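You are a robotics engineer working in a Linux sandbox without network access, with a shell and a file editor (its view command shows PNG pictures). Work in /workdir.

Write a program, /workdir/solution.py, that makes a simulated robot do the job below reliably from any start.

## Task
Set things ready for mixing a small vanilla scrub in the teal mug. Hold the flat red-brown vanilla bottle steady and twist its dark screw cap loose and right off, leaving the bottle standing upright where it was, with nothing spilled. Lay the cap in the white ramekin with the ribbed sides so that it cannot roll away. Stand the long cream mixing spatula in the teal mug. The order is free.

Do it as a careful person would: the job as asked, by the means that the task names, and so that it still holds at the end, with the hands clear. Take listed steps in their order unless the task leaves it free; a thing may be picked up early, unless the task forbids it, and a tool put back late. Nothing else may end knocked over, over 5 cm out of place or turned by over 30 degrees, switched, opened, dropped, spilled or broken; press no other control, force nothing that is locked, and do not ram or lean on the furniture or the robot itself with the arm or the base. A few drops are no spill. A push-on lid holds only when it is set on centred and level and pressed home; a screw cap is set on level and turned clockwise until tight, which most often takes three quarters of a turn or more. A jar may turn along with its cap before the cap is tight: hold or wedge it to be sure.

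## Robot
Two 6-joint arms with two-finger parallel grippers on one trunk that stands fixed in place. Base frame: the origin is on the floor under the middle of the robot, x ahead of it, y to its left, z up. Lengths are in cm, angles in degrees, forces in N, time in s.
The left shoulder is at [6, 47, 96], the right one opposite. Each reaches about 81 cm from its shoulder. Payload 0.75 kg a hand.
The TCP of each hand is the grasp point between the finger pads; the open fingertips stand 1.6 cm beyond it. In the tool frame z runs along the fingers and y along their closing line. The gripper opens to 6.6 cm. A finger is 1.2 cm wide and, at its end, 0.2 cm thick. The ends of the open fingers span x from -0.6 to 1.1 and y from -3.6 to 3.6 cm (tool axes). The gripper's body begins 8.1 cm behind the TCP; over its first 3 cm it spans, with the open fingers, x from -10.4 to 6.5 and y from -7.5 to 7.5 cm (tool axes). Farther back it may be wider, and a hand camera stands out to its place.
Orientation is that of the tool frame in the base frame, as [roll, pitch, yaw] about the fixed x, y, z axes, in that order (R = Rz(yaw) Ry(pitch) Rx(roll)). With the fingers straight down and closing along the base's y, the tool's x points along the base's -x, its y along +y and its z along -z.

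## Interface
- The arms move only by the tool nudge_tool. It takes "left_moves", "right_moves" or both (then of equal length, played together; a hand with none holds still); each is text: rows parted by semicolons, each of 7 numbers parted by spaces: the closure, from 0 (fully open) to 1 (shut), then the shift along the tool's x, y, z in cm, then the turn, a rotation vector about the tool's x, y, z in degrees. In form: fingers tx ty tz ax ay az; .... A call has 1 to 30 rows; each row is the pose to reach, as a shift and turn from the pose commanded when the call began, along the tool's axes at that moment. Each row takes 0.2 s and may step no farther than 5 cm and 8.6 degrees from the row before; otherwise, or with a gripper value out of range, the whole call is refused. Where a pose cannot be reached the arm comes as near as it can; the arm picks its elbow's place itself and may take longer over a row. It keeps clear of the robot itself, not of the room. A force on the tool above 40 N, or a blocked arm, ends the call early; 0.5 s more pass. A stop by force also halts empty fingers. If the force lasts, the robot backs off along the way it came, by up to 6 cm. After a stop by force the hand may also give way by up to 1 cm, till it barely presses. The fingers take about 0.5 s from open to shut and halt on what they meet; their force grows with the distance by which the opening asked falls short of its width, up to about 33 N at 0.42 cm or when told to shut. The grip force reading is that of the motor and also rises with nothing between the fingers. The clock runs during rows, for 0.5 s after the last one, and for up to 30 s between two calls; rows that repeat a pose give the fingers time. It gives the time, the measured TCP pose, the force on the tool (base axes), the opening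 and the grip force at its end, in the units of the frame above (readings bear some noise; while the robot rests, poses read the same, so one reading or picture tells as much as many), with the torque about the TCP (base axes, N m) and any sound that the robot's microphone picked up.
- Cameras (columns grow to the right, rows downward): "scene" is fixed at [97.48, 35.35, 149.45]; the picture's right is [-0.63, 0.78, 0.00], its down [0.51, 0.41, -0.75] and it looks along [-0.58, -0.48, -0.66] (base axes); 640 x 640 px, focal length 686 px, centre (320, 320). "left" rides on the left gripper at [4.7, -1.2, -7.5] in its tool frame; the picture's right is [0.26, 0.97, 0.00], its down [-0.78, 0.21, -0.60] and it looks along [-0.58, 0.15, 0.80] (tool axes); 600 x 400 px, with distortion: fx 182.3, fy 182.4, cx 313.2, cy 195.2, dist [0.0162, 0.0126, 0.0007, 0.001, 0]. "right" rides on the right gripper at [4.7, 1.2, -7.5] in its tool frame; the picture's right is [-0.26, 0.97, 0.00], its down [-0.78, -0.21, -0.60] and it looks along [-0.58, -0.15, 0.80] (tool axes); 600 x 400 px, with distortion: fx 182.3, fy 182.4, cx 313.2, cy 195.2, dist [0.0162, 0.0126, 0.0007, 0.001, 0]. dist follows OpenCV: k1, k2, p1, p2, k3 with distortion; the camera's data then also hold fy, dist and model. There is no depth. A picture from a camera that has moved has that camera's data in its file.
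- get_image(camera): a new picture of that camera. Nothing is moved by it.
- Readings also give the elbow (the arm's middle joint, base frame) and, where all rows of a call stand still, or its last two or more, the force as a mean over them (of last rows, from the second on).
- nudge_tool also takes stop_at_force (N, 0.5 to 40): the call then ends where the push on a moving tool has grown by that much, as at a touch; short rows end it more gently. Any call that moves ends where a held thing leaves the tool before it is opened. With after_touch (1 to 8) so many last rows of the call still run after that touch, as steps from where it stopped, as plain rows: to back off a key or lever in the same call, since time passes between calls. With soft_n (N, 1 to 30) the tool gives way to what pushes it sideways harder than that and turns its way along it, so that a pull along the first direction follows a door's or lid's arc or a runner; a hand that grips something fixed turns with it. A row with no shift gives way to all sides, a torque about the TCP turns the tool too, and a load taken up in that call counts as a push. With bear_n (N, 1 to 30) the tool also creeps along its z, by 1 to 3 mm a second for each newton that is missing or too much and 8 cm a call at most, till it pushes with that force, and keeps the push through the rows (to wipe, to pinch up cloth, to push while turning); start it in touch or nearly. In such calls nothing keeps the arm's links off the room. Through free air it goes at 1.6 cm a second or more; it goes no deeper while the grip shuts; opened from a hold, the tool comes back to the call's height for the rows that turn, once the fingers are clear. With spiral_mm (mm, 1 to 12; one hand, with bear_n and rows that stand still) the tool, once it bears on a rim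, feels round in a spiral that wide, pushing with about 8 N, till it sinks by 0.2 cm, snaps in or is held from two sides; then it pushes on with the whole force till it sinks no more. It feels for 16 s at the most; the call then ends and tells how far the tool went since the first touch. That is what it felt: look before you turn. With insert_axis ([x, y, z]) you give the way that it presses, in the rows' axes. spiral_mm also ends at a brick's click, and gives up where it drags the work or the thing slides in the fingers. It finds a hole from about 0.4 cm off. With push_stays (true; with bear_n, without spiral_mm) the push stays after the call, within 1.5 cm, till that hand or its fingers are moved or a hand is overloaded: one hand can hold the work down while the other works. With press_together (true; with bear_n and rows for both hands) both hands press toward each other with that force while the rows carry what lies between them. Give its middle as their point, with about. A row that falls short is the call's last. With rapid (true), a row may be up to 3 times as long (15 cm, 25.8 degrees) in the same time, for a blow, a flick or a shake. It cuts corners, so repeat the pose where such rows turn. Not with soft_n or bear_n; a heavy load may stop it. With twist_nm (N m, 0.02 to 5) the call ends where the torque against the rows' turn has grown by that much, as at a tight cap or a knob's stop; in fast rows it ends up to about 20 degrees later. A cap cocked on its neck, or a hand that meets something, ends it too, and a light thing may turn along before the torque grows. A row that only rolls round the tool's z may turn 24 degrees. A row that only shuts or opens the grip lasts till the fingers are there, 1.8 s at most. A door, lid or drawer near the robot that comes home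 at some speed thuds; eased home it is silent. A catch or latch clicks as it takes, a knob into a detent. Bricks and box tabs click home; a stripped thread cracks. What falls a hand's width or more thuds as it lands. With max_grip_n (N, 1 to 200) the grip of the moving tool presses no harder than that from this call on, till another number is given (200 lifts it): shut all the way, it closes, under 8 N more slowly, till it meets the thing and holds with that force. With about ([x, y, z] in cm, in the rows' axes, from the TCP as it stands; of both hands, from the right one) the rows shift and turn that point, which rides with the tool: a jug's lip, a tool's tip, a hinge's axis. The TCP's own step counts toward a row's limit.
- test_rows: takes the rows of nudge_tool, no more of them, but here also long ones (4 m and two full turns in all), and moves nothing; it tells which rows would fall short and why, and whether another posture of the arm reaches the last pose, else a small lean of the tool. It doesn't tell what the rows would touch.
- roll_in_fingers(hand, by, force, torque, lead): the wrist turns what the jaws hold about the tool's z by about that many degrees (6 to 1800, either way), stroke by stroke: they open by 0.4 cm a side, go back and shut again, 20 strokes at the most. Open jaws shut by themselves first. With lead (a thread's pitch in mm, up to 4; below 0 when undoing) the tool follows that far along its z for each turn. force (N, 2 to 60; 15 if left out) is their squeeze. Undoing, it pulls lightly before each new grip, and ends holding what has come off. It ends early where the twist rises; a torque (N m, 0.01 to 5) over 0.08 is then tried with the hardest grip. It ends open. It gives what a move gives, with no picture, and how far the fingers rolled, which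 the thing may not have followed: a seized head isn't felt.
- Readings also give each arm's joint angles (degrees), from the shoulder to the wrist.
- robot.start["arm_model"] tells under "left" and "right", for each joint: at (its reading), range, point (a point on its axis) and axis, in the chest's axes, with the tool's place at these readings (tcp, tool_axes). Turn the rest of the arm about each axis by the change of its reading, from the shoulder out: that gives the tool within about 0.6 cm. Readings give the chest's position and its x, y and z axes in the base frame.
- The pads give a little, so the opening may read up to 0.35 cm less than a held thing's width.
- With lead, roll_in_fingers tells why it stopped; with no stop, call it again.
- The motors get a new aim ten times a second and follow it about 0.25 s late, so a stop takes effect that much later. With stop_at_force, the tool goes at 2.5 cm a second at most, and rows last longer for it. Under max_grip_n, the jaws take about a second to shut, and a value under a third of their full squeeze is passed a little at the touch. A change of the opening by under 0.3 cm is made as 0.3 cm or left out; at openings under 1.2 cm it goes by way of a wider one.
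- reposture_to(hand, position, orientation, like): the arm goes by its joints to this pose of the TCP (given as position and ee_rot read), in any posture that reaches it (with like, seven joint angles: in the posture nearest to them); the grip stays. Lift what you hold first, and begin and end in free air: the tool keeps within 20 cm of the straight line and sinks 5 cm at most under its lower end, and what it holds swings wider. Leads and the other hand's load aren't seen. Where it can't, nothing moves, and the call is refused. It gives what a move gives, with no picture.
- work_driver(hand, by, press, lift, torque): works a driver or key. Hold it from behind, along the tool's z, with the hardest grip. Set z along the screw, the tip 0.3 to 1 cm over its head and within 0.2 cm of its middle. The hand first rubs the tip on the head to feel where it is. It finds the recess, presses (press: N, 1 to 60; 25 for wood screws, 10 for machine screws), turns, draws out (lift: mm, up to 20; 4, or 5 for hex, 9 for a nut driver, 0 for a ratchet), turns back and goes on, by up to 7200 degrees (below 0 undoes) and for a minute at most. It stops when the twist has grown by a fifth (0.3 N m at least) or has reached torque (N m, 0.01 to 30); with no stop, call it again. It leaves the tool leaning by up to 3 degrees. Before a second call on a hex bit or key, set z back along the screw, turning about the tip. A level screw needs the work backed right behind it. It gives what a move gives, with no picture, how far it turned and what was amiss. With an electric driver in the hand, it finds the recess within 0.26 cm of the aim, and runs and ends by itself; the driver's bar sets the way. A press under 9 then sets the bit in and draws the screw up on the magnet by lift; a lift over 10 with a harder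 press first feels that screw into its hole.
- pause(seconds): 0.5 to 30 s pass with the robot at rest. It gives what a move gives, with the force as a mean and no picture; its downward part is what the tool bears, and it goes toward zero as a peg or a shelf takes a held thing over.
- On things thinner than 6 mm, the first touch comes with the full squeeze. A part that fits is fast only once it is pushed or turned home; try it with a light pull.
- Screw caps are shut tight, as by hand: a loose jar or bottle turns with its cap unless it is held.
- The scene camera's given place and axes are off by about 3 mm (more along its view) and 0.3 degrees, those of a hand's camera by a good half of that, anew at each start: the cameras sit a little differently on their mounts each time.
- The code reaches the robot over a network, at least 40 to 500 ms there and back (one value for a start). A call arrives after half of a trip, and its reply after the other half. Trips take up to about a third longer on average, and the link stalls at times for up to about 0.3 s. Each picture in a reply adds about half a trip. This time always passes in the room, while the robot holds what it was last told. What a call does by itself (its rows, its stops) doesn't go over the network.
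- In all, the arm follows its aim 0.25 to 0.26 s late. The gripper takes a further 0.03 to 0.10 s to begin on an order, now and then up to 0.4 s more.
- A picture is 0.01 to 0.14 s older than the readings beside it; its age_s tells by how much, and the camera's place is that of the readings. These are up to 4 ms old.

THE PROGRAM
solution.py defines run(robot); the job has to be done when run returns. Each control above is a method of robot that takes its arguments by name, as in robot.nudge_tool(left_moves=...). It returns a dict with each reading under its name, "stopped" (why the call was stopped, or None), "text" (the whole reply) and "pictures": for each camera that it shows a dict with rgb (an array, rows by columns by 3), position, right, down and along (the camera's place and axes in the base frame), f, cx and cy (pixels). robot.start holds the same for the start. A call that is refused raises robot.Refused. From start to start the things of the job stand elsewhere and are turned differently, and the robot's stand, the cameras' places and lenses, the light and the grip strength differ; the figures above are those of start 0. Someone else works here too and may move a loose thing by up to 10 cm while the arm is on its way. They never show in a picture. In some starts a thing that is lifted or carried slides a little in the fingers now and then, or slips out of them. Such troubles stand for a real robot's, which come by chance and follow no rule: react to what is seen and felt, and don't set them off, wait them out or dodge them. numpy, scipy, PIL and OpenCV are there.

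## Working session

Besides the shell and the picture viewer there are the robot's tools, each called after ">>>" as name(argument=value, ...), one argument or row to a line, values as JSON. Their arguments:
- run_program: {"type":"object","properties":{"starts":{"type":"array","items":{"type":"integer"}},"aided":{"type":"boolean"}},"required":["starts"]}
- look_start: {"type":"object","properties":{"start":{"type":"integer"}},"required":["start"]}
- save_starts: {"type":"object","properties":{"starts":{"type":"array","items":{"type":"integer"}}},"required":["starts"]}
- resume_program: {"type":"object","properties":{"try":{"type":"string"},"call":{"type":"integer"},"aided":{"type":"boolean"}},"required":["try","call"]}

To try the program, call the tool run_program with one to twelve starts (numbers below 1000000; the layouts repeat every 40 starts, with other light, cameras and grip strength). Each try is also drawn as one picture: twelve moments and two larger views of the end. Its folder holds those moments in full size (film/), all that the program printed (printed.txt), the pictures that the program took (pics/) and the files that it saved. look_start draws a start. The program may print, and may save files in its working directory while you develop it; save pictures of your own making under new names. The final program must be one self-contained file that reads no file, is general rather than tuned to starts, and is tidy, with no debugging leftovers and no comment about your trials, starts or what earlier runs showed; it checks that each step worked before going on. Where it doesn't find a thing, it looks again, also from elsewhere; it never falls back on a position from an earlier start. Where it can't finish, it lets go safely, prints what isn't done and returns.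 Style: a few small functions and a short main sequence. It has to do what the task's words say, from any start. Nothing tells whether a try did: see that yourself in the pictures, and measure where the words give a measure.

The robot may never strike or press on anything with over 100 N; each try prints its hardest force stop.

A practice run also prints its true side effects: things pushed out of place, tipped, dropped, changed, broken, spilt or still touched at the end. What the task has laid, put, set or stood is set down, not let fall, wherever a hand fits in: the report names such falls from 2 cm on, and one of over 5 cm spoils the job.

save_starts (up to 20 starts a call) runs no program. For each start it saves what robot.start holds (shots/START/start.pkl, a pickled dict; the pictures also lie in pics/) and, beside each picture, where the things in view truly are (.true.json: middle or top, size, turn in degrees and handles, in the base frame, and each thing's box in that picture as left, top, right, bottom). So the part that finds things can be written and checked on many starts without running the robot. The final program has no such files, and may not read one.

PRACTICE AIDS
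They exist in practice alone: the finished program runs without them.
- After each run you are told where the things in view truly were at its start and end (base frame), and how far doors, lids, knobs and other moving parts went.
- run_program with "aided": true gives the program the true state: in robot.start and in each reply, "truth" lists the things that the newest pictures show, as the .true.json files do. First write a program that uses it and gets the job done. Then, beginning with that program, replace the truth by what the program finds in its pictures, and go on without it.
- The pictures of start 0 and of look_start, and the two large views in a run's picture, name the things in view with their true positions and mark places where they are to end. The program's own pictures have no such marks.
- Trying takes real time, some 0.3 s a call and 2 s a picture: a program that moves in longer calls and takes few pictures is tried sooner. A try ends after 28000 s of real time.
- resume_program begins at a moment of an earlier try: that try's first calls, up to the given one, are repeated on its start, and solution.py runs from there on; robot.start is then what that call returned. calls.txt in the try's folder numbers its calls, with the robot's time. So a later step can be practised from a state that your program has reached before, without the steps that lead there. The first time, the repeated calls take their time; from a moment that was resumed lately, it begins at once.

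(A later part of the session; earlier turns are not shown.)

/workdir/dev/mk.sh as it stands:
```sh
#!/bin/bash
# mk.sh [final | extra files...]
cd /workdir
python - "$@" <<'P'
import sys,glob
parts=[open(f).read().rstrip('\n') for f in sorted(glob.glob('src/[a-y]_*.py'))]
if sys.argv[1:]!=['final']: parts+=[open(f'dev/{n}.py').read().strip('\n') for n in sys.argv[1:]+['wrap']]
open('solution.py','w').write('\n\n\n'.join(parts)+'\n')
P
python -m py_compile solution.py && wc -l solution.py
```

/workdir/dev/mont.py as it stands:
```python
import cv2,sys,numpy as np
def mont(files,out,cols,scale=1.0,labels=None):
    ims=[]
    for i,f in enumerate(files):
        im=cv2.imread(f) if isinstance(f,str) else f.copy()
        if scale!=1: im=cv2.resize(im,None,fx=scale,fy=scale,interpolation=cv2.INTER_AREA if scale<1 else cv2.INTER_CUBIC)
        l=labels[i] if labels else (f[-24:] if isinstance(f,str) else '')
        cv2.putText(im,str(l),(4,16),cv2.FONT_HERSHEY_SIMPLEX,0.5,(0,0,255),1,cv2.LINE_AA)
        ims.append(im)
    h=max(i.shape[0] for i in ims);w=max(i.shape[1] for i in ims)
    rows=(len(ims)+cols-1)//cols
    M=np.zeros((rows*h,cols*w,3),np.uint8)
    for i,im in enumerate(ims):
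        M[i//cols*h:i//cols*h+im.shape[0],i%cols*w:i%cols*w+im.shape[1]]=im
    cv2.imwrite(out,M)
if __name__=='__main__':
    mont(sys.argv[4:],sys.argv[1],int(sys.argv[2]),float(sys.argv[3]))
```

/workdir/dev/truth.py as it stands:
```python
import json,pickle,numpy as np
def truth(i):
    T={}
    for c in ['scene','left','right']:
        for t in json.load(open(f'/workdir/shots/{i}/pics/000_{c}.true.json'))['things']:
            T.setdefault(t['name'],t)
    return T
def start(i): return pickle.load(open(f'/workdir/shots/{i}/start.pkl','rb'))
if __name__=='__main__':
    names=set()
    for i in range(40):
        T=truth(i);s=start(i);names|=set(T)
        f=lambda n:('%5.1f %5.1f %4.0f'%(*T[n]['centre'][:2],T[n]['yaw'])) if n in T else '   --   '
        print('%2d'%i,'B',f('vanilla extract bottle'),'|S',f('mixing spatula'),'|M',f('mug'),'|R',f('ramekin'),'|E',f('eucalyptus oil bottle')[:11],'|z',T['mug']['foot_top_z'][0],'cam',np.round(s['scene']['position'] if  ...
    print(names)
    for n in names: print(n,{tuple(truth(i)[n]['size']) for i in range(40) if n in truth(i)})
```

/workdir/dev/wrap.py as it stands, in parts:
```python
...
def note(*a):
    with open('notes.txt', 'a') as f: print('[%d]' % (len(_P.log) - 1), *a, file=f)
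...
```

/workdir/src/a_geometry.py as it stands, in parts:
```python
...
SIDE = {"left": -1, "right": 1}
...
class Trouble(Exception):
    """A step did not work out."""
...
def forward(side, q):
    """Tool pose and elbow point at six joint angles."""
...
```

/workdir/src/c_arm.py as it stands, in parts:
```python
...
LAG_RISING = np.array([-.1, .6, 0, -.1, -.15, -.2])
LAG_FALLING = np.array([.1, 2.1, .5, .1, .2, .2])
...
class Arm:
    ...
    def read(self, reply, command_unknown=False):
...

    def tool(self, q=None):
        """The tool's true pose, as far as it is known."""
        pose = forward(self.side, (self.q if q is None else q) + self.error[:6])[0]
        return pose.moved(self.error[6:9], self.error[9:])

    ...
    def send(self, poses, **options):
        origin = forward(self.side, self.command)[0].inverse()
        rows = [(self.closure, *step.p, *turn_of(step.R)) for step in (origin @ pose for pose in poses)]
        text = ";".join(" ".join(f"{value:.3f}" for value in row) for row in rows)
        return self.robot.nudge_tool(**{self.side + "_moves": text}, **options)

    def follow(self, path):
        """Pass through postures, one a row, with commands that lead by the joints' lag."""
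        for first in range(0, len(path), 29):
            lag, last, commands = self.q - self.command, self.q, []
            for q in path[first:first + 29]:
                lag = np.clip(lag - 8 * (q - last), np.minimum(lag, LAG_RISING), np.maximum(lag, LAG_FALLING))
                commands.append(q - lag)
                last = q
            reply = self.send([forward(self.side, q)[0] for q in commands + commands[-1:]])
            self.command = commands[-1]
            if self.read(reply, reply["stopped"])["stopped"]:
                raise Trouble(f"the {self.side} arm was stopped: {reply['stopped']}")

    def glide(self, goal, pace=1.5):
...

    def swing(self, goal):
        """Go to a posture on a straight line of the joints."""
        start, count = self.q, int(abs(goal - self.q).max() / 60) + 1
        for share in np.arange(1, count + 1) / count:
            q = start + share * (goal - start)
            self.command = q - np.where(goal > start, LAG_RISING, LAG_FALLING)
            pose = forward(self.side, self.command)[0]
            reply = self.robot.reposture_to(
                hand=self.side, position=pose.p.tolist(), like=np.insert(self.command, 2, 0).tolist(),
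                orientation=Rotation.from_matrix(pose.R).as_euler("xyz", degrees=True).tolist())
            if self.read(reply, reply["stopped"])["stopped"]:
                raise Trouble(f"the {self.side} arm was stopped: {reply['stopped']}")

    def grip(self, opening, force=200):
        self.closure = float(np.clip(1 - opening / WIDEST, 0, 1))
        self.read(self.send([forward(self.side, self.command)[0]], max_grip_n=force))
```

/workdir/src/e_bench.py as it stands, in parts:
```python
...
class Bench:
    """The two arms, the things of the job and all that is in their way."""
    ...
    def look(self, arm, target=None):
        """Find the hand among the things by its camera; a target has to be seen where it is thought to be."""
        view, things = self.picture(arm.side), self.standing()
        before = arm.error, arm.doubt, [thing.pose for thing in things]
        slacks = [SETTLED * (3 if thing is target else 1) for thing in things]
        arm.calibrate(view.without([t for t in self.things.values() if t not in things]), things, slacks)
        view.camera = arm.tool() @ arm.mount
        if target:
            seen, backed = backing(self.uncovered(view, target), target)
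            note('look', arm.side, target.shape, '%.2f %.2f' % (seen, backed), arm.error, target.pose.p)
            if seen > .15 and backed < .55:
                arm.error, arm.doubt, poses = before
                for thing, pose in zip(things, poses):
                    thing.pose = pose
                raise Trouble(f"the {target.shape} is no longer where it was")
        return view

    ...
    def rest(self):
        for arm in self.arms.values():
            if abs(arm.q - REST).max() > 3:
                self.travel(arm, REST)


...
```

```bash
cd /workdir; cat src/g_steps.py dev/wrap.py dev/lib.py dev/p1.py dev/sh.py
```

```text
# ---------------------------------------------------------------- handling things

def come_up(bench, arm, thing, goal, back, over):
    """Bring the open hand to goal(), looking on the way that the thing is still there."""
    bench.travel(arm, over)
    bench.check()
    for distance in (back / 2, 0):
        bench.look(arm, thing)
        arm.settle(goal().back(distance), within=.15 if distance == 0 else .4)
    bench.look(arm, thing)


def take(bench, arm, thing, grasp):
    path = reach(bench, arm, thing, grasp)[1]
    arm.grip(grasp.opening)
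    come_up(bench, arm, thing, lambda: thing.pose @ grasp.pose, grasp.back, path[0])
    if grasp.pose.p[2] < 2:
        arm.glide((thing.pose @ grasp.pose).moved(-.5 * UP), .3)
    else:
        arm.settle(thing.pose @ grasp.pose)
    note('at', (thing.pose @ grasp.pose).offset_to(arm.tool()))
    arm.grip(0)
    note('took', thing.shape, arm.opening, (thing.pose @ grasp.pose).offset_to(arm.tool()))
    if abs(arm.opening - grasp.width) > .6:
        raise Trouble(f"the {arm.side} hand missed the {thing.shape}")
    arm.load, arm.grasp, arm.width = thing, thing.pose.inverse() @ arm.tool(), arm.opening


def still_held(arm):
    if arm.opening < arm.width - .6:
        raise Trouble(f"the {arm.load.shape} slipped out of the {arm.side} hand")


def set_down(arm, goal):
    arm.settle((goal @ arm.grasp).moved(1.2 * UP), 1, within=.25)
    arm.glide((goal @ arm.grasp).moved(-.3 * UP), .3)
    note('set', goal.offset_to(arm.load.pose), arm.opening)
    still_held(arm)


def let_go(bench, arm, opening, back):
    arm.load = None
    arm.grip(opening)
    arm.glide(arm.tool().back(back).moved(.5 * UP))


def carry_low(bench, arm, goal):
    thing = arm.load
    lift = low_carry(bench, arm, thing, arm.grasp, arm.q, goal)[1]
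    if not lift:
        raise Trouble(f"no clear way to carry the {thing.shape}")
    arm.settle(arm.tool().moved(lift * UP), .5, within=.4)
    still_held(arm)
    arm.glide((goal @ arm.grasp).moved(lift * UP), .8)
    still_held(arm)
    set_down(arm, goal)
    thing.pose = on_table(*thing.pose.p[:2], bearing(thing.pose.R[:, 0]))


def carry_high(bench, arm, over):
    for rise in (12, 8, 4, 2):
        if arm.postures(arm.tool().moved(rise * UP)):
            arm.glide(arm.tool().moved(rise * UP))
            break
    still_held(arm)
    bench.travel(arm, over)
    still_held(arm)


def stow(bench, arm, vessel, goals):
    thing = arm.load
    plan = stowing(bench, arm, thing, arm.grasp, vessel, goals(vessel))[1]
    if not plan:
        raise Trouble(f"cannot reach into the {vessel.shape}")
    carry_high(bench, arm, plan[1])
    bench.check()
    goal = vessel.pose.inverse() @ plan[0]
    bench.look(arm, vessel)
    bench.picture('scene')
    at = vessel.pose @ goal @ arm.grasp
    arm.settle(at.moved((SHAPES[vessel.shape].bulk[3] + .5) * UP), within=.3)
    arm.settle(at.moved(1.5 * UP), 1, within=.25)
    arm.glide(at, .4)
    note('stow', at.offset_to(arm.tool()))
    bench.picture(arm.side);bench.picture('scene')
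    still_held(arm)
    bench.stowed.append(thing)
    if thing.shape == "cap":
        arm.load = None
        arm.grip(arm.width + .8)
        arm.glide(arm.tool().moved(6 * UP))
    else:
        let_go(bench, arm, 3.2, 6)
    bench.picture(arm.side);bench.picture('scene')


def put_in(bench, thing, grasps, vessel, goals):
    for _ in range(3):
        arm, grasp, site = plan_stowing(bench, thing, grasps, vessel, goals(vessel))
        take(bench, arm, thing, grasp)
        if not site:
            stow(bench, arm, vessel, goals)
            return bench.rest()
        carry_high(bench, arm, arm.postures((site @ arm.grasp).moved(3 * UP), reach(bench, arm, thing, grasp, site)[1][-1])[0])
        set_down(arm, site)
        let_go(bench, arm, grasp.opening, grasp.back)
        thing.pose = site
        bench.rest()


def uncap(bench):
    bottle = bench.things["bottle"]
    home = bottle.pose
    while True:
        holder, grasp, site, ready = plan_uncapping(bench)
        stays = site is bottle.pose
        take(bench, holder, bottle, grasp)
        if not stays:
            carry_low(bench, holder, site)
        if ready:
            break
        let_go(bench, holder, grasp.opening, grasp.back)
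        bench.rest()
    twister = bench.arms[OTHER[holder.side]]
    over = twist_posture(bench, twister, bottle, bottle.pose, holder.balls())[1]
    twister.grip(4.5)
    axes = aim(bearing(-twister.tool(over).R[:, 0]))
    bench.travel(twister, over)
    for back in (2.5, 0):
        bench.look(twister)
        twister.settle(Pose(bottle.pose.p + (TWIST_HEIGHT + back) * UP, axes))
    bench.look(twister); bench.picture('scene'); bench.picture(holder.side)
    for by in (-90, -1080):
        reply = bench.robot.roll_in_fingers(hand=twister.side, by=by, force=30, torque=1.5, lead=-3)
        note(reply['text'])
        twister.read(reply, True); holder.read(reply)
        bench.picture('scene'); bench.picture(holder.side); bench.picture(twister.side)
    twister.glide(twister.tool().moved(4 * UP), .5)
    bench.picture('scene'); bench.picture(holder.side); bench.picture(twister.side)


def run(robot):
    bench = Bench(robot)
    bench.survey({"mug": "mug", "bottle": "capped", "ramekin": "ramekin", "spatula": "spatula"})
    put_in(bench, bench.things["spatula"], SPATULA_GRASPS, bench.things["mug"], in_mug)
    uncap(bench)


import pickle as _pickle, traceback as _tb, time as _time
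_run = run
class _Proxy:
    def __init__(s, robot):
        s._r = robot; s.start = robot.start; s.Refused = robot.Refused; s.log = [('start', {}, robot.start)]
    def __getattr__(s, name):
        f = getattr(s._r, name)
        def g(**k):
            _flush()
            try: o = f(**k)
            except s.Refused as e:
                s.log.append((name, k, {'refused': str(e)})); note('REFUSED', name, e); raise
            s.log.append((name, k, o))
            if o.get('stopped'): note('STOPPED', name, o['stopped'])
            return o
        return g
_P = None
def note(*a):
    with open('notes.txt', 'a') as f: print('[%d]' % (len(_P.log) - 1), *a, file=f)
def run(robot):
    global _P
    np.set_printoptions(precision=2, suppress=True, linewidth=200)
    _P = _Proxy(robot); t = _time.process_time()
    try: _run(_P)
    except Exception: print(_tb.format_exc()[-1500:])
    finally:
        _flush()
        note('cpu %.0f' % (_time.process_time() - t))
        _pickle.dump(_P.log, open('log.pkl', 'wb'))
def _overlay(v, things, tag):
    im = v.rgb[..., ::-1].astype(np.uint8).copy()
    cs, _ = cv2.findContours(v.hidden, cv2.RETR_LIST, cv2.CHAIN_APPROX_SIMPLE); cv2.drawContours(im, cs, -1, (255, 100, 0), 1)
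    for t in things:
        try:
            for u in v.project(t.pose.place(outline(v, t, 90)[0])): cv2.circle(im, tuple(int(x) for x in np.rint(u)), 0, (0, 0, 255), -1)
        except Exception: pass
    cv2.imwrite('ov_%03d_%s.jpg' % (tag, v.name), im, [cv2.IMWRITE_JPEG_QUALITY, 95])
_picture = Bench.picture
_pending = []
def _flush():
    for b, v, tag in _pending: _overlay(v, list(b.things.values()) + b.clutter, tag)
    _pending.clear()
def _pic(s, camera):
    v = _picture(s, camera); _pending.append((s, v, len(_P.log) - 1)); return v
Bench.picture = _pic
import glob,sys,pickle,json,time
for f in sorted(glob.glob('/workdir/src/[a-y]_*.py')): exec(compile(open(f).read(),f,'exec'))
sys.path.insert(0,'/workdir/dev')
from truth import truth,start
from mont import mont
np.set_printoptions(precision=2,suppress=True,linewidth=200)
def q6(o,h): return np.delete(o[h+'_joint angles'],2)
def true_things(T):
    if isinstance(T,list): T={t['name']:t for t in T}
    D={}
    for k,n,sh in [('bottle','vanilla extract bottle','capped'),('mug','mug','mug'),('ramekin','ramekin','ramekin'),('spatula','mixing spatula','spatula')]:
        if n not in T: continue
        t=T[n];c=np.array(t['centre'][:2])
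        if k=='mug': c=c-1.87*rz(t['yaw'])[:2,0]
        D[k]=Thing(sh,on_table(*c,t['yaw']))
    return D
def read_pose(o,h): return Pose(np.array(o[h+'_position']),Rotation.from_euler('xyz',o[h+'_ee_rot'],degrees=True).as_matrix())
def mkview(o,name):
    v=View(name,o['pictures'][name])
    for h in SIDE:
        if h==name: v.hide_fingers(read_pose(o,h),o[h+'_grip_width'])
        else: v.hide_balls(arm_balls(h,q6(o,h),o[h+'_grip_width']))
    return v
def draw(v,things,scale=1,mask=True):
    im=cv2.resize(v.rgb[...,::-1].astype(np.uint8),None,fx=scale,fy=scale,interpolation=cv2.INTER_CUBIC)
    if mask:
        cs,_=cv2.findContours(cv2.resize(v.hidden,None,fx=scale,fy=scale),cv2.RETR_LIST,cv2.CHAIN_APPROX_SIMPLE);cv2.drawContours(im,cs,-1,(255,100,0),1)
    for t in things:
        P,N=outline(v,t,90)
        for u in v.project(t.pose.place(P)): cv2.circle(im,tuple(int(x) for x in np.rint((u+.5)*scale-.5)),0 if scale<2 else 1,(0,0,255),-1)
    return im
def note(*a): print(*a,flush=True)
def true_clutter(i):
    T=truth(i);e=T['eucalyptus oil bottle'];a=e['yaw']+70;o=np.array([*e['centre'][:2],0])
    tf=lambda x,y:(o+rz(a)@[x-51.5,y-12.5,0])[:2]
    C=[Thing(s,on_table(*tf(x,y))) for s,x,y in[('vial',51.5,12.5),('jar',55.5,0),('jar',63,11.5),('vial',60,-11.5),('vial',63.5,-18.5),('jar',75.5,-2.6)]]
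    L=(GRID-o)@rz(a)+[51.5,12.5,0]
    return C,np.minimum(L[...,0]-20.5,20-L[...,1]).clip(0)
class R0:
    def __init__(s,st): s.start=st
def true_bench(i):
    b=Bench(R0(start(i)));b.things=true_things(truth(i));b.clutter,b.depth=true_clutter(i);m=b.things['mug'].pose
    b.handle=Thing('handle',Pose(m.p+5.7*m.R[:,0],m.R))
    for a in b.arms.values(): a.q=REST.copy()
    return b
from lib import *
for i in (map(int,sys.argv[1:]) if len(sys.argv)>1 else range(40)):
    b=true_bench(i);T=b.things;t=time.time()
    try:
        print(i,end=' ');plan_stowing(b,T['spatula'],SPATULA_GRASPS,T['mug'],in_mug(T['mug']))
    except Trouble as e: print(e)
    t1=time.time();del T['spatula']
    try:
        print('  ',end=' ');plan_uncapping(b)
    except Trouble as e: print(e)
    print('   %.1f %.1f s'%(t1-t,time.time()-t1))
import sys,glob,pickle,cv2
from mont import mont
rn=glob.glob('/workdir/runs/'+sys.argv[1]+'*')[0];cols=int(sys.argv[2]);sc=float(sys.argv[3])
L=pickle.load(open(rn+'/log.pkl','rb'));ims=[];lab=[]
idx=[k for a in sys.argv[4:] for k in (range(int(a.split('-')[0]),int(a.split('-')[-1])+1))]
for k in idx:
    if k<len(L) and L[k][0]=='get_image':
        f=glob.glob(rn+'/ov_%03d_*'%k);im=cv2.imread(f[0]) if f else list(L[k][2]['pictures'].values())[0]['rgb'][...,::-1]
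        ims.append(cv2.resize(im,(480,480)) if im.shape[0]==640 and len(idx)>3 else im);lab.append('%d %s'%(k,L[k][1]['camera']))
mont(ims,'/workdir/dev/z.png',cols,sc,lab)
```

```bash
cd /workdir; cat runs/008_start8/notes.txt | cut -c1-220; ls runs/008_start8 | head -80; cat runs/008_start8/calls.txt | cut -c1-100 | tail -30
```

```text
[17] plan_stowing 6.1 spatula ('left', array([-6.95,  0.  ,  1.6 ]), array([ 0.,  0., -1.]), array([-1.,  0., -0.]), None)
[20] check mug 1.00 0.99 [-0.01  0.16  0.  ]
[20] check capped 1.00 0.95 [-0.02  0.06  0.  ]
[20] check ramekin 1.00 0.96 [ 0.09 -0.04  0.  ]
[20] check spatula 0.99 1.05 [-0.08 -0.04  0.  ]
[21] look left spatula 1.00 0.89 [-0.35  0.06 -0.05  2.47  0.03  1.55  0.1  -0.19  0.1  -0.21 -0.33  0.22] [41.57 11.22 76.  ]
[23] look left spatula 1.00 0.99 [-0.33  0.02 -0.04  2.47  0.01  1.56  0.03 -0.2   0.1  -0.49 -0.55  0.15] [41.53 11.15 76.  ]
[26] look left spatula 1.00 1.00 [-0.38  0.03 -0.08  2.52  0.02  1.52  0.04 -0.19  0.02 -0.51 -0.57  0.28] [41.55 11.18 76.  ]
[27] at [ 0.07 -0.09  0.01 -0.08 -0.2  -0.56]
[28] took spatula 1.31 [-0.26 -0.45 -0.03 -0.36 -0.07 -0.49]
[33] check mug 0.90 1.09 [-0.01  0.16  0.  ]
[33] check capped 1.00 1.01 [-0.    0.06  0.  ]
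[33] check ramekin 1.00 1.00 [ 0.06 -0.03  0.  ]
[34] look left mug 0.09 0.94 [-0.47  0.04 -0.15  2.59  0.08  1.33 -0.02 -0.19  0.02 -0.38 -0.62  0.37] [ 41.95 -12.84  76.  ]
[40] stow [ 0.01 -0.06  0.05 -0.29 -0.02  0.01]
[48] plan_uncapping 43.2 ('left', 2.5, array([ 1.3, -0. ,  5.5]), array([-0.87,  0.  , -0.5 ]), array([-4.08, -1.29,  0.  ,  0.  ,  0.  ,  0.  ]), True)
[52] check mug 0.80 1.03 [0.06 0.16 0.  ]
[52] check capped 1.00 0.98 [-0.01  0.07  0.  ]
[52] check ramekin 1.00 0.96 [ 0.05 -0.03  0.  ]
[53] look left capped 1.00 0.49 [-0.52  0.01  0.02  2.62 -0.25  1.38 -0.02 -0.13  0.08 -0.05 -0.44  0.14] [44.08 -1.7  76.  ]
[53] cpu 23
calls.txt
film
film.png
log.pkl
notes.txt
pics
printed.txt
solution.py
24 29.7 s nudge_tool
25 30.9 s nudge_tool
26 31.0 s get_image
27 32.5 s nudge_tool
28 33.6 s nudge_tool
29 36.4 s nudge_tool
30 38.4 s reposture_to
31 40.1 s reposture_to
32 41.7 s reposture_to
33 41.8 s get_image
34 42.0 s get_image
35 42.4 s get_image
36 43.7 s nudge_tool
37 46.4 s nudge_tool
38 47.5 s nudge_tool
39 48.5 s nudge_tool
40 50.2 s nudge_tool
41 50.3 s get_image
42 50.5 s get_image
43 51.7 s nudge_tool
44 53.6 s nudge_tool
45 53.7 s get_image
46 54.0 s get_image
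47 55.8 s reposture_to
48 57.5 s reposture_to
49 73.1 s nudge_tool
50 74.9 s reposture_to
51 76.6 s reposture_to
52 76.7 s get_image
53 77.0 s get_image
```

View /workdir/start0/pics/000_scene.png

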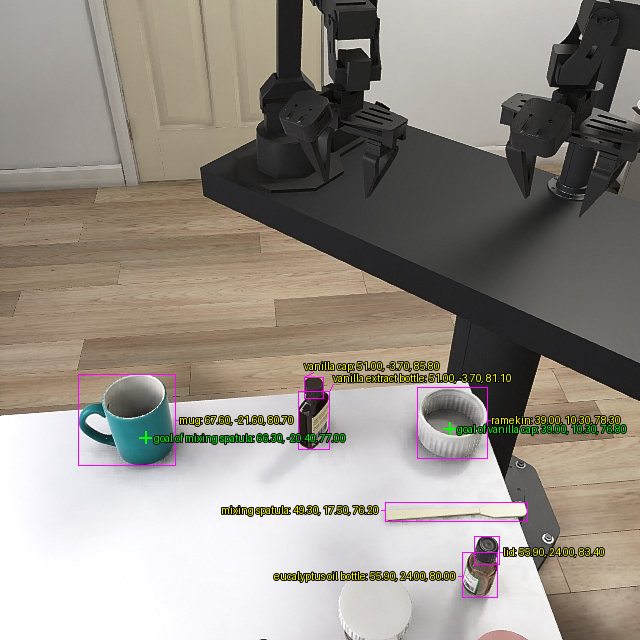

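```bash
cd /workdir; ls runs/008_start8/pics | tail -5; cd dev; cat > z2.py <<'E'
from lib import *
L=pickle.load(open('/workdir/runs/008_start8/log.pkl','rb'))
im=L[53][2]['pictures']['left']['rgb'][...,::-1]
cv2.imwrite('z.png',cv2.resize(im,None,fx=2,fy=2,interpolation=cv2.INTER_CUBIC))
E
python z2.py
```

```text
054_scene.png
061_scene.json
061_scene.png
062_left.json
062_left.png
```

View /workdir/dev/z.png

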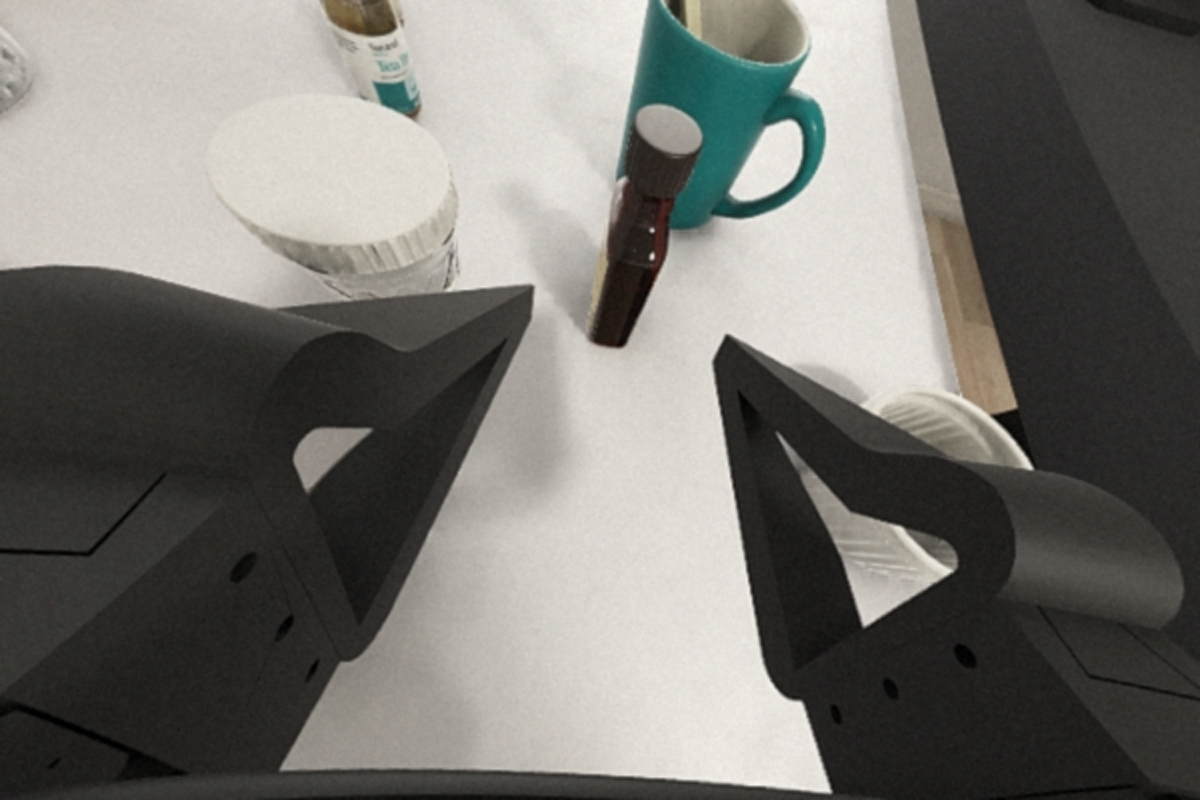

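```bash
cd /workdir; sed -i 's/if seen > .15 and backed < .55:/if seen > .15 and backed < .33:/' src/e_bench.py; bash dev/mk.sh
```

```text
1241 solution.py
```

>>> run_program(
  starts=[8],
)

```text
start 8: the program ran to its end; ended at 37 s after 30 calls; force stops 0; side effects: spatula is still touched; picture: runs/009_start8/film.png
truly, at the start (base frame, cm): vanilla extract bottle middle [44.2, -0.9, 81.1], turned -85.0 degrees; vanilla cap middle [44.2, -0.9, 85.8], turned -85.0 degrees; table ramekin top [28.0, 5.9, 76.8], turned -123.0 degrees; mixing spatula middle [41.6, 11.9, 76.2], turned -59.0 degrees; mug middle [40.5, -11.2, 80.7], turned 150.0 degrees; ramekin middle [28.0, 5.9, 78.3], turned -123.0 degrees; lid middle [51.5, 12.5, 83.4], turned -70.0 degrees; lid middle [60.0, -11.5, 83.4], turned -105.0 degrees; gift jar lid middle [55.5, 0.0, 81.1], turned -90.0 degrees; lid middle [63.5, -18.5, 83.4], turned -80.0 degrees; eucalyptus oil bottle middle [51.5, 12.5, 80.0], turned -70.0 degrees; tea tree oil bottle middle [60.0, -11.5, 80.0], turned -105.0 degrees; small gift jar middle [55.5, 0.0, 78.8], turned -90.0 degrees; lavender oil bottle middle [63.5, -18.5, 80.0], turned -80.0 degrees; metal screw band middle [58.5, -35.1, 76.8], turned -60.0 degrees
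truly, at the end (base frame, cm): vanilla extract bottle middle [44.2, -0.9, 81.1], turned -85.0 degrees; vanilla cap middle [44.2, -0.9, 85.8], turned -85.0 degrees; table ramekin top [28.0, 5.9, 76.8], turned -123.0 degrees; mixing spatula middle [47.0, -6.6, 105.2], turned -3.0 degrees; mug middle [40.5, -11.2, 80.7], turned 150.0 degrees; gift jar lid middle [55.5, 0.0, 81.1], turned -90.0 degrees; lid middle [60.0, -11.5, 83.4], turned -105.0 degrees; lid middle [51.5, 12.5, 83.4], turned -70.0 degrees; small gift jar middle [55.5, 0.0, 78.8], turned -90.0 degrees; ramekin middle [28.0, 5.9, 78.3], turned -123.0 degrees; tea tree oil bottle middle [60.0, -11.5, 80.0], turned -105.0 degrees; eucalyptus oil bottle middle [51.5, 12.5, 80.0], turned -70.0 degrees; lid middle [63.5, -18.5, 83.4], turned -80.0 degrees; gift jar lid middle [63.0, 11.5, 81.1], turned -50.0 degrees; lavender oil bottle middle [63.5, -18.5, 80.0], turned -80.0 degrees; small gift jar middle [63.0, 11.5, 78.8], turned -50.0 degrees
truly, parts that move: dial turns from 0 (shut) to 355 (open) degrees: 0 at the start, 0 to 0 on the way, 0 at the end
Traceback (most recent call last):
  File "solution.py", line 1220, in run
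    try: _run(_P)
         ~~~~^^^^
  File "solution.py", line 1193, in run
    put_in(bench, bench.things["spatula"], SPATULA_GRASPS, bench.things["mug"], in_mug)
    ~~~~~~^^^^^^^^^^^^^^^^^^^^^^^^^^^^^^^^^^^^^^^^^^^^^^^^^^^^^^^^^^^^^^^^^^^^^^^^^^^^^
  File "solution.py", line 1150, in put_in
    stow(bench, arm, vessel, goals)
    ~~~~^^^^^^^^^^^^^^^^^^^^^^^^^^^
  File "solution.py", line 1123, in stow
    carry_high(bench, arm, plan[1])
    ~~~~~~~~~~^^^^^^^^^^^^^^^^^^^^^
  File "solution.py", line 1114, in carry_high
    bench.travel(arm, over)
    ~~~~~~~~~~~~^^^^^^^^^^^
  File "solution.py", line 805, in travel
    arm.swing(q)
    ~~~~~~~~~^^^
  File "solution.py", line 576, in swing
    reply = self.robot.reposture_to(
  File "solution.py", line 1206, in g
    try: o = f(**k)
             ~^^^^^
Refused: it found no way there; nothing moved
```

```bash
cd /workdir; cat runs/009_start8/notes.txt | cut -c1-220; cd dev; cat > z2.py <<'E'
from lib import *
L=pickle.load(open('/workdir/runs/009_start8/log.pkl','rb'))
for k in range(26,len(L)):
    n,a,o=L[k]
    print(k,n,{x:(np.round(y,1) if not isinstance(y,str) else y[:40]) for x,y in a.items()},o.get('left_joint angles'),o.get('left_position'))
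E
python z2.py
```

```text
[17] plan_stowing 5.9 spatula ('left', array([-6.95,  0.  ,  1.6 ]), array([ 0.,  0., -1.]), array([-1.,  0., -0.]), None)
[20] check mug 1.00 0.98 [-0.01  0.16  0.  ]
[20] check capped 1.00 0.95 [-0.03  0.05  0.  ]
[20] check ramekin 1.00 0.96 [ 0.09 -0.03  0.  ]
[20] check spatula 0.99 1.05 [-0.08 -0.05  0.  ]
[21] look left spatula 1.00 0.83 [-0.38  0.   -0.09  2.58  0.1   1.41  0.15 -0.15  0.06 -0.11 -0.29  0.18] [41.64 11.21 76.  ]
[23] look left spatula 1.00 0.95 [-0.35 -0.03 -0.1   2.55  0.08  1.44  0.09 -0.14  0.05 -0.34 -0.55  0.07] [41.6  11.17 76.  ]
[25] look left spatula 1.00 0.88 [-0.4  -0.   -0.16  2.6   0.1   1.38  0.08 -0.13 -0.04 -0.41 -0.57  0.16] [41.62 11.18 76.  ]
[26] at [ 0.01 -0.    0.01 -0.02  0.07 -0.45]
[27] took spatula 1.31 [-0.05 -0.12 -0.03 -0.26  0.03 -0.31]
[30] REFUSED reposture_to it found no way there; nothing moved
[30] cpu 7
26 nudge_tool {'left_moves': '0.455 0.201 0.145 0.334 -0.066 0.209 -0.'} [43.3, 33.6, 0.0, 98.5, -2.4, 48.7, -17.9] [38.09, 17.57, 77.61]
27 nudge_tool {'left_moves': '1.000 0.000 0.000 0.000 0.000 0.000 0.00', 'max_grip_n': np.int64(200)} [43.4, 33.6, 0.0, 98.6, -2.2, 48.4, -17.8] [38.1, 17.47, 77.61]
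28 nudge_tool {'left_moves': '1.000 -0.654 0.387 -3.640 -0.777 -1.980 '} [43.2, 21.7, 0.0, 92.8, -2.8, 66.6, -17.0] [38.37, 17.83, 89.28]
29 reposture_to {'hand': 'left', 'position': array([ 40. ,  -5.6, 106.2]), 'like': array([50.2, 23.1,  0. , 75.8, 43.5, 33.1,  4. ]), 'orientation': array([-126.1,   27.9,  174.8])} [50.1, 25.5, 0.0, 76.4, 42.8, 33.9, 4.2] [40.08, -5.56, 102.93]
30 reposture_to {'hand': 'left', 'position': array([ 42.8, -10. , 125.5]), 'like': array([57.2, 25.1,  0. , 59.4, 89.7, -0.2, 24.8]), 'orientation': array([ -83.9,  -24.4, -149.6])} None None
```

```bash
cd /workdir; python - <<'E'
import re
s=open('src/c_arm.py').read()
old=s[s.index("    def swing(self, goal):"):s.index("    def grip(self")]
new='''    def swing(self, goal):
        """Go to a posture on a straight line of the joints, never pausing with a straight wrist."""
        start = self.q
        stops = [q for q in np.linspace(start, goal, 21)[1:-1] if abs(q[4]) > 15] + [goal]
        while stops:
            count = max(sum(abs(q - self.q).max() < 65 for q in stops), 1)
            q, stops = stops[count - 1], stops[count:]
            command = q - np.where(goal > start, LAG_RISING, LAG_FALLING)
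            pose = forward(self.side, command)[0]
            self.heed(command, self.robot.reposture_to(
                hand=self.side, position=pose.p.tolist(), like=np.insert(command, 2, 0).tolist(),
                orientation=Rotation.from_matrix(pose.R).as_euler("xyz", degrees=True).tolist()))

'''
s=s.replace(old,new)
s=s.replace('''            reply = self.send([forward(self.side, q)[0] for q in commands + commands[-1:]])
            self.command = commands[-1]
            if self.read(reply, reply["stopped"])["stopped"]:
                raise Trouble(f"the {self.side} arm was stopped: {reply['stopped']}")
''','''            self.heed(commands[-1], self.send([forward(self.side, q)[0] for q in commands + commands[-1:]]))
''')
s=s.replace('''    def tool(self, q=None):''','''    def heed(self, command, reply):
        self.command = command
        if self.read(reply, reply["stopped"])["stopped"]:
            raise Trouble(f"the {self.side} arm was stopped: {reply['stopped']}")

    def tool(self, q=None):''')
open('src/c_arm.py','w').write(s)
E
bash dev/mk.sh
```

```text
1243 solution.py
```

>>> run_program(
  starts=[8],
)

```text
start 8: the program ran to its end; ended at 40 s after 33 calls; force stops 0; side effects: spatula is still touched; picture: runs/010_start8/film.png
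truly, at the start (base frame, cm): vanilla extract bottle middle [44.2, -0.9, 81.1], turned -85.0 degrees; vanilla cap middle [44.2, -0.9, 85.8], turned -85.0 degrees; table ramekin top [28.0, 5.9, 76.8], turned -123.0 degrees; mixing spatula middle [41.6, 11.9, 76.2], turned -59.0 degrees; mug middle [40.5, -11.2, 80.7], turned 150.0 degrees; ramekin middle [28.0, 5.9, 78.3], turned -123.0 degrees; lid middle [51.5, 12.5, 83.4], turned -70.0 degrees; lid middle [60.0, -11.5, 83.4], turned -105.0 degrees; gift jar lid middle [55.5, 0.0, 81.1], turned -90.0 degrees; lid middle [63.5, -18.5, 83.4], turned -80.0 degrees; eucalyptus oil bottle middle [51.5, 12.5, 80.0], turned -70.0 degrees; tea tree oil bottle middle [60.0, -11.5, 80.0], turned -105.0 degrees; small gift jar middle [55.5, 0.0, 78.8], turned -90.0 degrees; lavender oil bottle middle [63.5, -18.5, 80.0], turned -80.0 degrees; metal screw band middle [58.5, -35.1, 76.8], turned -60.0 degrees
truly, at the end (base frame, cm): vanilla extract bottle middle [44.2, -0.9, 81.1], turned -85.0 degrees; vanilla cap middle [44.2, -0.9, 85.8], turned -85.0 degrees; table ramekin top [28.0, 5.9, 76.8], turned -123.0 degrees; mixing spatula middle [48.9, -8.5, 111.6], turned 15.0 degrees; mug middle [40.5, -11.2, 80.7], turned 150.0 degrees; lid middle [60.0, -11.5, 83.4], turned -105.0 degrees; gift jar lid middle [55.5, 0.0, 81.1], turned -90.0 degrees; lid middle [63.5, -18.5, 83.4], turned -80.0 degrees; lid middle [51.5, 12.5, 83.4], turned -70.0 degrees; tea tree oil bottle middle [60.0, -11.5, 80.0], turned -105.0 degrees; small gift jar middle [55.5, 0.0, 78.8], turned -90.0 degrees; ramekin middle [28.0, 5.9, 78.3], turned -123.0 degrees; lavender oil bottle middle [63.5, -18.5, 80.0], turned -80.0 degrees;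 eucalyptus oil bottle middle [51.5, 12.5, 80.0], turned -70.0 degrees; metal screw band middle [58.5, -35.1, 76.8], turned -60.0 degrees; flat metal lid middle [58.5, -35.2, 76.1], turned -76.0 degrees
truly, parts that move: dial turns from 0 (shut) to 355 (open) degrees: 0 at the start, 0 to 0 on the way, 0 at the end
tion.py", line 1222, in run
    try: _run(_P)
         ~~~~^^^^
  File "solution.py", line 1195, in run
    put_in(bench, bench.things["spatula"], SPATULA_GRASPS, bench.things["mug"], in_mug)
    ~~~~~~^^^^^^^^^^^^^^^^^^^^^^^^^^^^^^^^^^^^^^^^^^^^^^^^^^^^^^^^^^^^^^^^^^^^^^^^^^^^^
  File "solution.py", line 1152, in put_in
    stow(bench, arm, vessel, goals)
    ~~~~^^^^^^^^^^^^^^^^^^^^^^^^^^^
  File "solution.py", line 1125, in stow
    carry_high(bench, arm, plan[1])
    ~~~~~~~~~~^^^^^^^^^^^^^^^^^^^^^
  File "solution.py", line 1116, in carry_high
    bench.travel(arm, over)
    ~~~~~~~~~~~~^^^^^^^^^^^
  File "solution.py", line 807, in travel
    arm.swing(q)
    ~~~~~~~~~^^^
  File "solution.py", line 580, in swing
    self.heed(command, self.robot.reposture_to(
                       ~~~~~~~~~~~~~~~~~~~~~~~^
        hand=self.side, position=pose.p.tolist(), like=np.insert(command, 2, 0).tolist(),
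        ^^^^^^^^^^^^^^^^^^^^^^^^^^^^^^^^^^^^^^^^^^^^^^^^^^^^^^^^^^^^^^^^^^^^^^^^^^^^^^^^^
        orientation=Rotation.from_matrix(pose.R).as_euler("xyz", degrees=True).tolist()))
        ^^^^^^^^^^^^^^^^^^^^^^^^^^^^^^^^^^^^^^^^^^^^^^^^^^^^^^^^^^^^^^^^^^^^^^^^^^^^^^^^
  File "solution.py", line 1208, in g
    try: o = f(**k)
             ~^^^^^
           ~~~~~~~~~~~~^^
Refused: it found no way there; nothing moved
```

```bash
cd /workdir/dev; sed -i 's/009_start8/010_start8/' z2.py; python z2.py | tail -6; grep -n "reposture" ../runs/010_start8/calls.txt | tail -3; python - <<'E'
import pickle
L=pickle.load(open('/workdir/runs/010_start8/log.pkl','rb'))
print(L[-2][2]['text'])
print(L[0][2]['arm_model']['left'])
E
```

```text
28 get_image {'camera': 'left'} None None
29 nudge_tool {'left_moves': '0.455 -0.404 0.196 0.036 -0.238 -0.427 0'} [43.2, 33.5, 0.0, 98.7, -2.0, 48.3, -17.9] [38.14, 17.54, 77.6]
30 nudge_tool {'left_moves': '1.000 0.000 0.000 0.000 0.000 0.000 0.00', 'max_grip_n': np.int64(200)} [43.2, 33.7, 0.0, 98.4, -2.3, 48.0, -19.1] [38.37, 17.39, 77.59]
31 nudge_tool {'left_moves': '1.000 -0.545 0.387 -3.979 -0.899 -2.067 '} [42.8, 21.7, 0.0, 92.9, -2.8, 66.0, -18.9] [38.64, 17.95, 89.24]
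32 reposture_to {'hand': 'left', 'position': array([ 41.3,  -9.1, 114.2]), 'like': array([52.4, 23.9,  0. , 69.9, 60.4, 20.9,  9. ]), 'orientation': array([-104.4,   17.1, -165.4])} [52.2, 26.7, 0.0, 70.6, 59.9, 21.6, 9.3] [41.74, -9.42, 110.32]
33 reposture_to {'hand': 'left', 'position': array([ 43.2,  -8.5, 129. ]), 'like': array([ 61.9,  26.7,   0. ,  47.4, 123.6, -23.9,  36.8]), 'orientation': array([ -83.2,  -73.4, -138.7])} None None
17:17 20.1 s reposture_to
19:19 24.6 s reposture_to
32:32 39.9 s reposture_to
time: 39.9
left_position: [41.74, -9.42, 110.32]
left_ee_rot: [-108.2, 15.7, -166.8]
left_contact_force: [1.3, -1.0, -6.0]
left_ft_torque: [0.22, 0.07, -0.36]
left_grip_width: 1.29
left_grip_force: 32.8
left_joint angles: [52.2, 26.7, 0.0, 70.6, 59.9, 21.6, 9.3]
left_elbow: [17.51, 32.2, 120.11]
right_position: [32.76, -30.4, 106.88]
right_ee_rot: [-179.9, 0.3, -148.0]
right_contact_force: [5.4, 3.9, 1.4]
right_ft_torque: [0.0, 0.04, -0.02]
right_grip_width: 6.6
right_grip_force: 0.0
right_joint angles: [31.9, -8.6, 0.0, 98.1, -0.1, 90.3, -0.2]
right_elbow: [7.2, -46.3, 126.6]
chest position: [-0.01, 0.01, 95.99]
chest axes: [[1.0, 0.0, 0.0], [0.0, 1.0, 0.0], [0.0, 0.0, 1.0]]
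{'at': [59.74, 11.11, 0.0, 67.65, 0.08, 101.98, 59.66], 'range': [[-175.0, 175.0], [-104.0, 70.0], [0.0, 0.0], [2.0, 178.0], [-175.0, 175.0], [-105.0, 126.0], [-175.0, 175.0]], 'point': [[6.0, 47.0, -4.8], [6.0, 47.0, 0.0], [6.0, 47.0, 0.0], [11.86, 36.96, 28.29], [21.74, 20.01, 32.19], [26.68, 11.54, 34.14], [26.6, 11.65, 23.66]], 'axis': [[0.0, 0.0, -1.0], [0.8638, 0.5039, 0.0], [0.0, 0.0, 0.0], [0.8638, 0.5039, 0.0], [-0.4942, 0.8472, -0.1948], [0.8639, 0.5036, -0.0014], [0.0078, -0.0105, 0.9999]], 'slides': [False, False, False, False, False, False, False], 'tcp': [26.54, 11.75, 14.16], 'tool_axes': [[-1.0, 0.0009, 0.007], [0.001, 0.9999, 0.0105], [-0.007, 0.0105, -0.9999]]}
```

```bash
cd /workdir/dev; cat > z2.py <<'E'
from lib import *
import os
for rn in sorted(glob.glob('/workdir/runs/*')):
    if not os.path.exists(rn+'/log.pkl'): continue
    try: L=pickle.load(open(rn+'/log.pkl','rb'))
    except Exception as e: print(rn,e); continue
    last={h:L[0][2][h+'_joint angles'] for h in SIDE}
    for k,(n,a,o) in enumerate(L):
        if n=='reposture_to':
            h=a['hand'];lk=a.get('like')
            if 'refused' in o or a['position'][2]>116 or (lk is not None and lk[5]*last[h][5]<0) or (lk is not None and lk[5]<0):
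                print(rn[-12:],k,h,np.round(a['position']),np.round(last[h]),np.round(lk) if lk is not None else None,o.get('refused') or np.round(o[h+'_joint angles']))
        for h in SIDE:
            if h+'_joint angles' in o: last[h]=o[h+'_joint angles']
E
python z2.py
```

```text
Traceback (most recent call last):
  File "/workdir/dev/z2.py", line 7, in <module>
    last={h:L[0][2][h+'_joint angles'] for h in SIDE}
            ~~~~^^^
IndexError: tuple index out of range
```

```bash
cd /workdir/dev; sed -i "s/^    last={h/    if len(L[0])!=3: print(rn,'old',[type(x) for x in L[1]]);continue\n    last={h/" z2.py; python z2.py
```

```text
/workdir/runs/003_start1 old [<class 'str'>, <class 'dict'>]
/workdir/runs/004_start1 old [<class 'str'>, <class 'dict'>]
/workdir/runs/004_start14 old [<class 'str'>, <class 'dict'>]
/workdir/runs/004_start7 old [<class 'str'>, <class 'dict'>]
s/008_start8 31 left [ 36.   2. 146.] [ 54.  17.   0.  69. -24.  50. -76.] [  64.   10.    0.   45.  -44.   32. -135.] [  64.   12.    0.   45.  -44.   33. -135.]
s/009_start8 30 left [ 43. -10. 126.] [50. 26.  0. 76. 43. 34.  4.] [57. 25.  0. 59. 90. -0. 25.] it found no way there; nothing moved
s/010_start8 33 left [ 43.  -9. 129.] [52. 27.  0. 71. 60. 22.  9.] [ 62.  27.   0.  47. 124. -24.  37.] it found no way there; nothing moved
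```

```bash
cd /workdir; cat > dev/e6.py <<'E'
def run(robot):
    bench = Bench(robot); bench.rest(); arm = bench.arms['left']
    def go(q):
        q=np.array(q,float); pose = forward('left', q)[0]
        try:
            r=robot.reposture_to(hand='left', position=pose.p.tolist(), like=np.insert(q, 2, 0).tolist(),
                orientation=Rotation.from_matrix(pose.R).as_euler("xyz", degrees=True).tolist())
            a=arm.q; arm.read(r,True); note(np.round(a),'->',q,'ok',np.round(arm.q),r['stopped'])
        except robot.Refused as e: note(np.round(arm.q),'->',q,'REFUSED',np.round(pose.p))
    A=(52,27,71,60,22,9)
    for B in [(62,27,47,124,-24,37),(62,27,47,124,24,37),(62,27,47,0,-24,37),(52,27,71,60,-22,9),(52,27,71,60,5,9),(52,27,71,60,0,9),(52,15,71,0,-40,0),(52,15,71,0,-80,0),(52,10,60,124,-60,37),(52,10,60,160,-90,37),(52,10,60,160,60,150),(52,10,60,-120,60,-150)]:
        go(A); go(B)
    go((52,10,60,160,-90,37));go((52,10,60,160,-60,100));go((52,10,60,160,-20,100));go((52,10,60,160,20,100));go((52,10,60,0,90,0));go((52,10,60,160,-90,160))
E
bash dev/mk.sh e6
```

```text
1258 solution.py
```

>>> run_program(
  starts=[8],
)

```text
start 8: the program ran to its end; ended at 75 s after 32 calls; force stops 0; side effects: none; picture: runs/011_start8/film.png
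truly, at the start (base frame, cm): vanilla extract bottle middle [44.2, -0.9, 81.1], turned -85.0 degrees; vanilla cap middle [44.2, -0.9, 85.8], turned -85.0 degrees; table ramekin top [28.0, 5.9, 76.8], turned -123.0 degrees; mixing spatula middle [41.6, 11.9, 76.2], turned -59.0 degrees; mug middle [40.5, -11.2, 80.7], turned 150.0 degrees; ramekin middle [28.0, 5.9, 78.3], turned -123.0 degrees; lid middle [51.5, 12.5, 83.4], turned -70.0 degrees; lid middle [60.0, -11.5, 83.4], turned -105.0 degrees; gift jar lid middle [55.5, 0.0, 81.1], turned -90.0 degrees; lid middle [63.5, -18.5, 83.4], turned -80.0 degrees; eucalyptus oil bottle middle [51.5, 12.5, 80.0], turned -70.0 degrees; tea tree oil bottle middle [60.0, -11.5, 80.0], turned -105.0 degrees; small gift jar middle [55.5, 0.0, 78.8], turned -90.0 degrees; lavender oil bottle middle [63.5, -18.5, 80.0], turned -80.0 degrees; metal screw band middle [58.5, -35.1, 76.8], turned -60.0 degrees
truly, at the end (base frame, cm): vanilla extract bottle middle [44.2, -0.9, 81.1], turned -85.0 degrees; vanilla cap middle [44.2, -0.9, 85.8], turned -85.0 degrees; table ramekin top [28.0, 5.9, 76.8], turned -123.0 degrees; mixing spatula middle [41.6, 11.9, 76.2], turned -59.0 degrees; mug middle [40.5, -11.2, 80.7], turned 150.0 degrees; lid middle [51.5, 12.5, 83.4], turned -70.0 degrees; eucalyptus oil bottle middle [51.5, 12.5, 80.0], turned -70.0 degrees; metal screw band middle [58.5, -35.1, 76.8], turned -60.0 degrees; lid middle [63.5, -18.5, 83.4], turned -80.0 degrees; flat metal lid middle [58.5, -35.2, 76.1], turned -76.0 degrees; lid middle [60.0, -11.5, 83.4], turned -105.0 degrees; ramekin middle [28.0, 5.9, 78.3], turned -123.0 degrees; gift jar lid middle [55.5, 0.0, 81.1], turned -90.0 degrees; honey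 bottle middle [61.6, -45.9, 78.8], turned -66.0 degrees; gift jar lid middle [63.0, 11.5, 81.1], turned -50.0 degrees; lavender oil bottle middle [63.5, -18.5, 80.0], turned -80.0 degrees
```

```bash
cd /workdir; grep -v "REFUSED repos" runs/011_start8/notes.txt | grep -v -- "-> \[52. 27. 71. 60. 22.  9.\] ok"
```

```text
[4] [52. 27. 72. 60. 22.  9.] -> [ 62.  27.  47. 124. -24.  37.] ok [ 62.  28.  48. 124. -24.  37.] None
[6] [52. 28. 71. 60. 22.  9.] -> [ 62.  27.  47. 124.  24.  37.] ok [ 62.  28.  48. 124.  24.  37.] None
[8] [52. 28. 71. 60. 22.  8.] -> [ 62.  27.  47.   0. -24.  37.] ok [ 62.  28.  48.  -0. -23.  37.] None
[10] [52. 28. 71. 60. 22.  9.] -> [ 52.  27.  71.  60. -22.   9.] ok [ 52.  28.  71.  60. -22.   9.] None
[12] [52. 28. 71. 60. 22.  9.] -> [52. 27. 71. 60.  5.  9.] ok [52. 28. 71. 60.  6.  9.] None
[14] [52. 28. 71. 59. 22. 10.] -> [52. 27. 71. 60.  0.  9.] ok [52. 28. 71. 61.  1.  8.] None
[16] [52. 28. 71. 60. 22.  9.] -> [ 52.  15.  71.   0. -40.   0.] ok [ 52.  18.  71.   1. -39.  -0.] None
[17] [ 52.  18.  71.   1. -39.  -0.] -> [52. 27. 71. 60. 22.  9.] REFUSED [ 42.  -9. 110.]
[18] [ 52.  18.  71.   1. -39.  -0.] -> [ 52.  15.  71.   0. -80.   0.] ok [ 52.  17.  71.   0. -80.   0.] None
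[20] [52. 28. 71. 61. 22.  8.] -> [ 52.  10.  60. 124. -60.  37.] ok [ 52.  12.  61. 124. -60.  37.] None
[22] [52. 28. 71. 60. 22.  9.] -> [ 52.  10.  60. 160. -90.  37.] ok [ 52.  12.  61. 160. -90.  37.] None
[24] [52. 28. 71. 61. 22.  8.] -> [ 52.  10.  60. 160.  60. 150.] ok [ 52.  12.  61. 160.  60. 150.] None
[26] [52. 27. 71. 60. 22. 10.] -> [  52.   10.   60. -120.   60. -150.] ok [  52.   12.   61. -119.   60. -150.] None
[27] [  52.   12.   61. -119.   60. -150.] -> [ 52.  10.  60. 160. -90.  37.] ok [ 52.  12.  60. 160. -90.  37.] None
[28] [ 52.  12.  60. 160. -90.  37.] -> [ 52.  10.  60. 160. -60. 100.] ok [ 52.  12.  60. 160. -61. 100.] None
[29] [ 52.  12.  60. 160. -61. 100.] -> [ 52.  10.  60. 160. -20. 100.] ok [ 52.  12.  60. 160. -21. 100.] None
[30] [ 52.  12.  60. 160. -21. 100.] -> [ 52.  10.  60. 160.  20. 100.] ok [ 52.  12.  60. 161.  20.  99.] None
[31] [ 52.  12.  60. 161.  20.  99.] -> [52. 10. 60.  0. 90.  0.] ok [52. 12. 60.  0. 90.  0.] None
[32] [52. 12. 60.  0. 90.  0.] -> [ 52.  10.  60. 160. -90. 160.] ok [ 52.  10.  60. 160. -90. 160.] None
[32] cpu 0
```

```bash
cd /workdir; cat > dev/e6.py <<'E'
def run(robot):
    bench = Bench(robot); bench.rest(); arm = bench.arms['left']
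    def go(q,tag=''):
        q=np.array(q,float); pose = forward('left', q)[0]
        try:
            r=robot.reposture_to(hand='left', position=pose.p.tolist(), like=np.insert(q, 2, 0).tolist(),
                orientation=Rotation.from_matrix(pose.R).as_euler("xyz", degrees=True).tolist())
            a=arm.q; arm.read(r,True); note(tag,np.round(a),'->',np.round(q),'ok' if abs(arm.q-q).max()<5 else 'OTHER %s'%np.round(arm.q),r['stopped']); return True
        except robot.Refused as e: note(tag,np.round(arm.q),'->',np.round(q),'NO',np.round(pose.p))
    rng=np.random.default_rng(1); n=0
    while n<120:
        q=np.clip(arm.q+rng.uniform(-1,1,6)*[20,20,25,65,65,65],[0,-10,40,-165,-70,-165],[60,30,95,165,90,165])
        if min(forward('left',x)[0].p[2] for x in np.linspace(arm.q,q,6))<100 or forward('left',q)[0].p[1]<-8: continue
        n+=1
        if not go(q):
            a=arm.q
            go(q,'same') or go(q+rng.normal(size=6),'pert') or (go((a+q)/2,'half') and go(q,'rest'))
E
bash dev/mk.sh e6
```

```text
1262 solution.py
```

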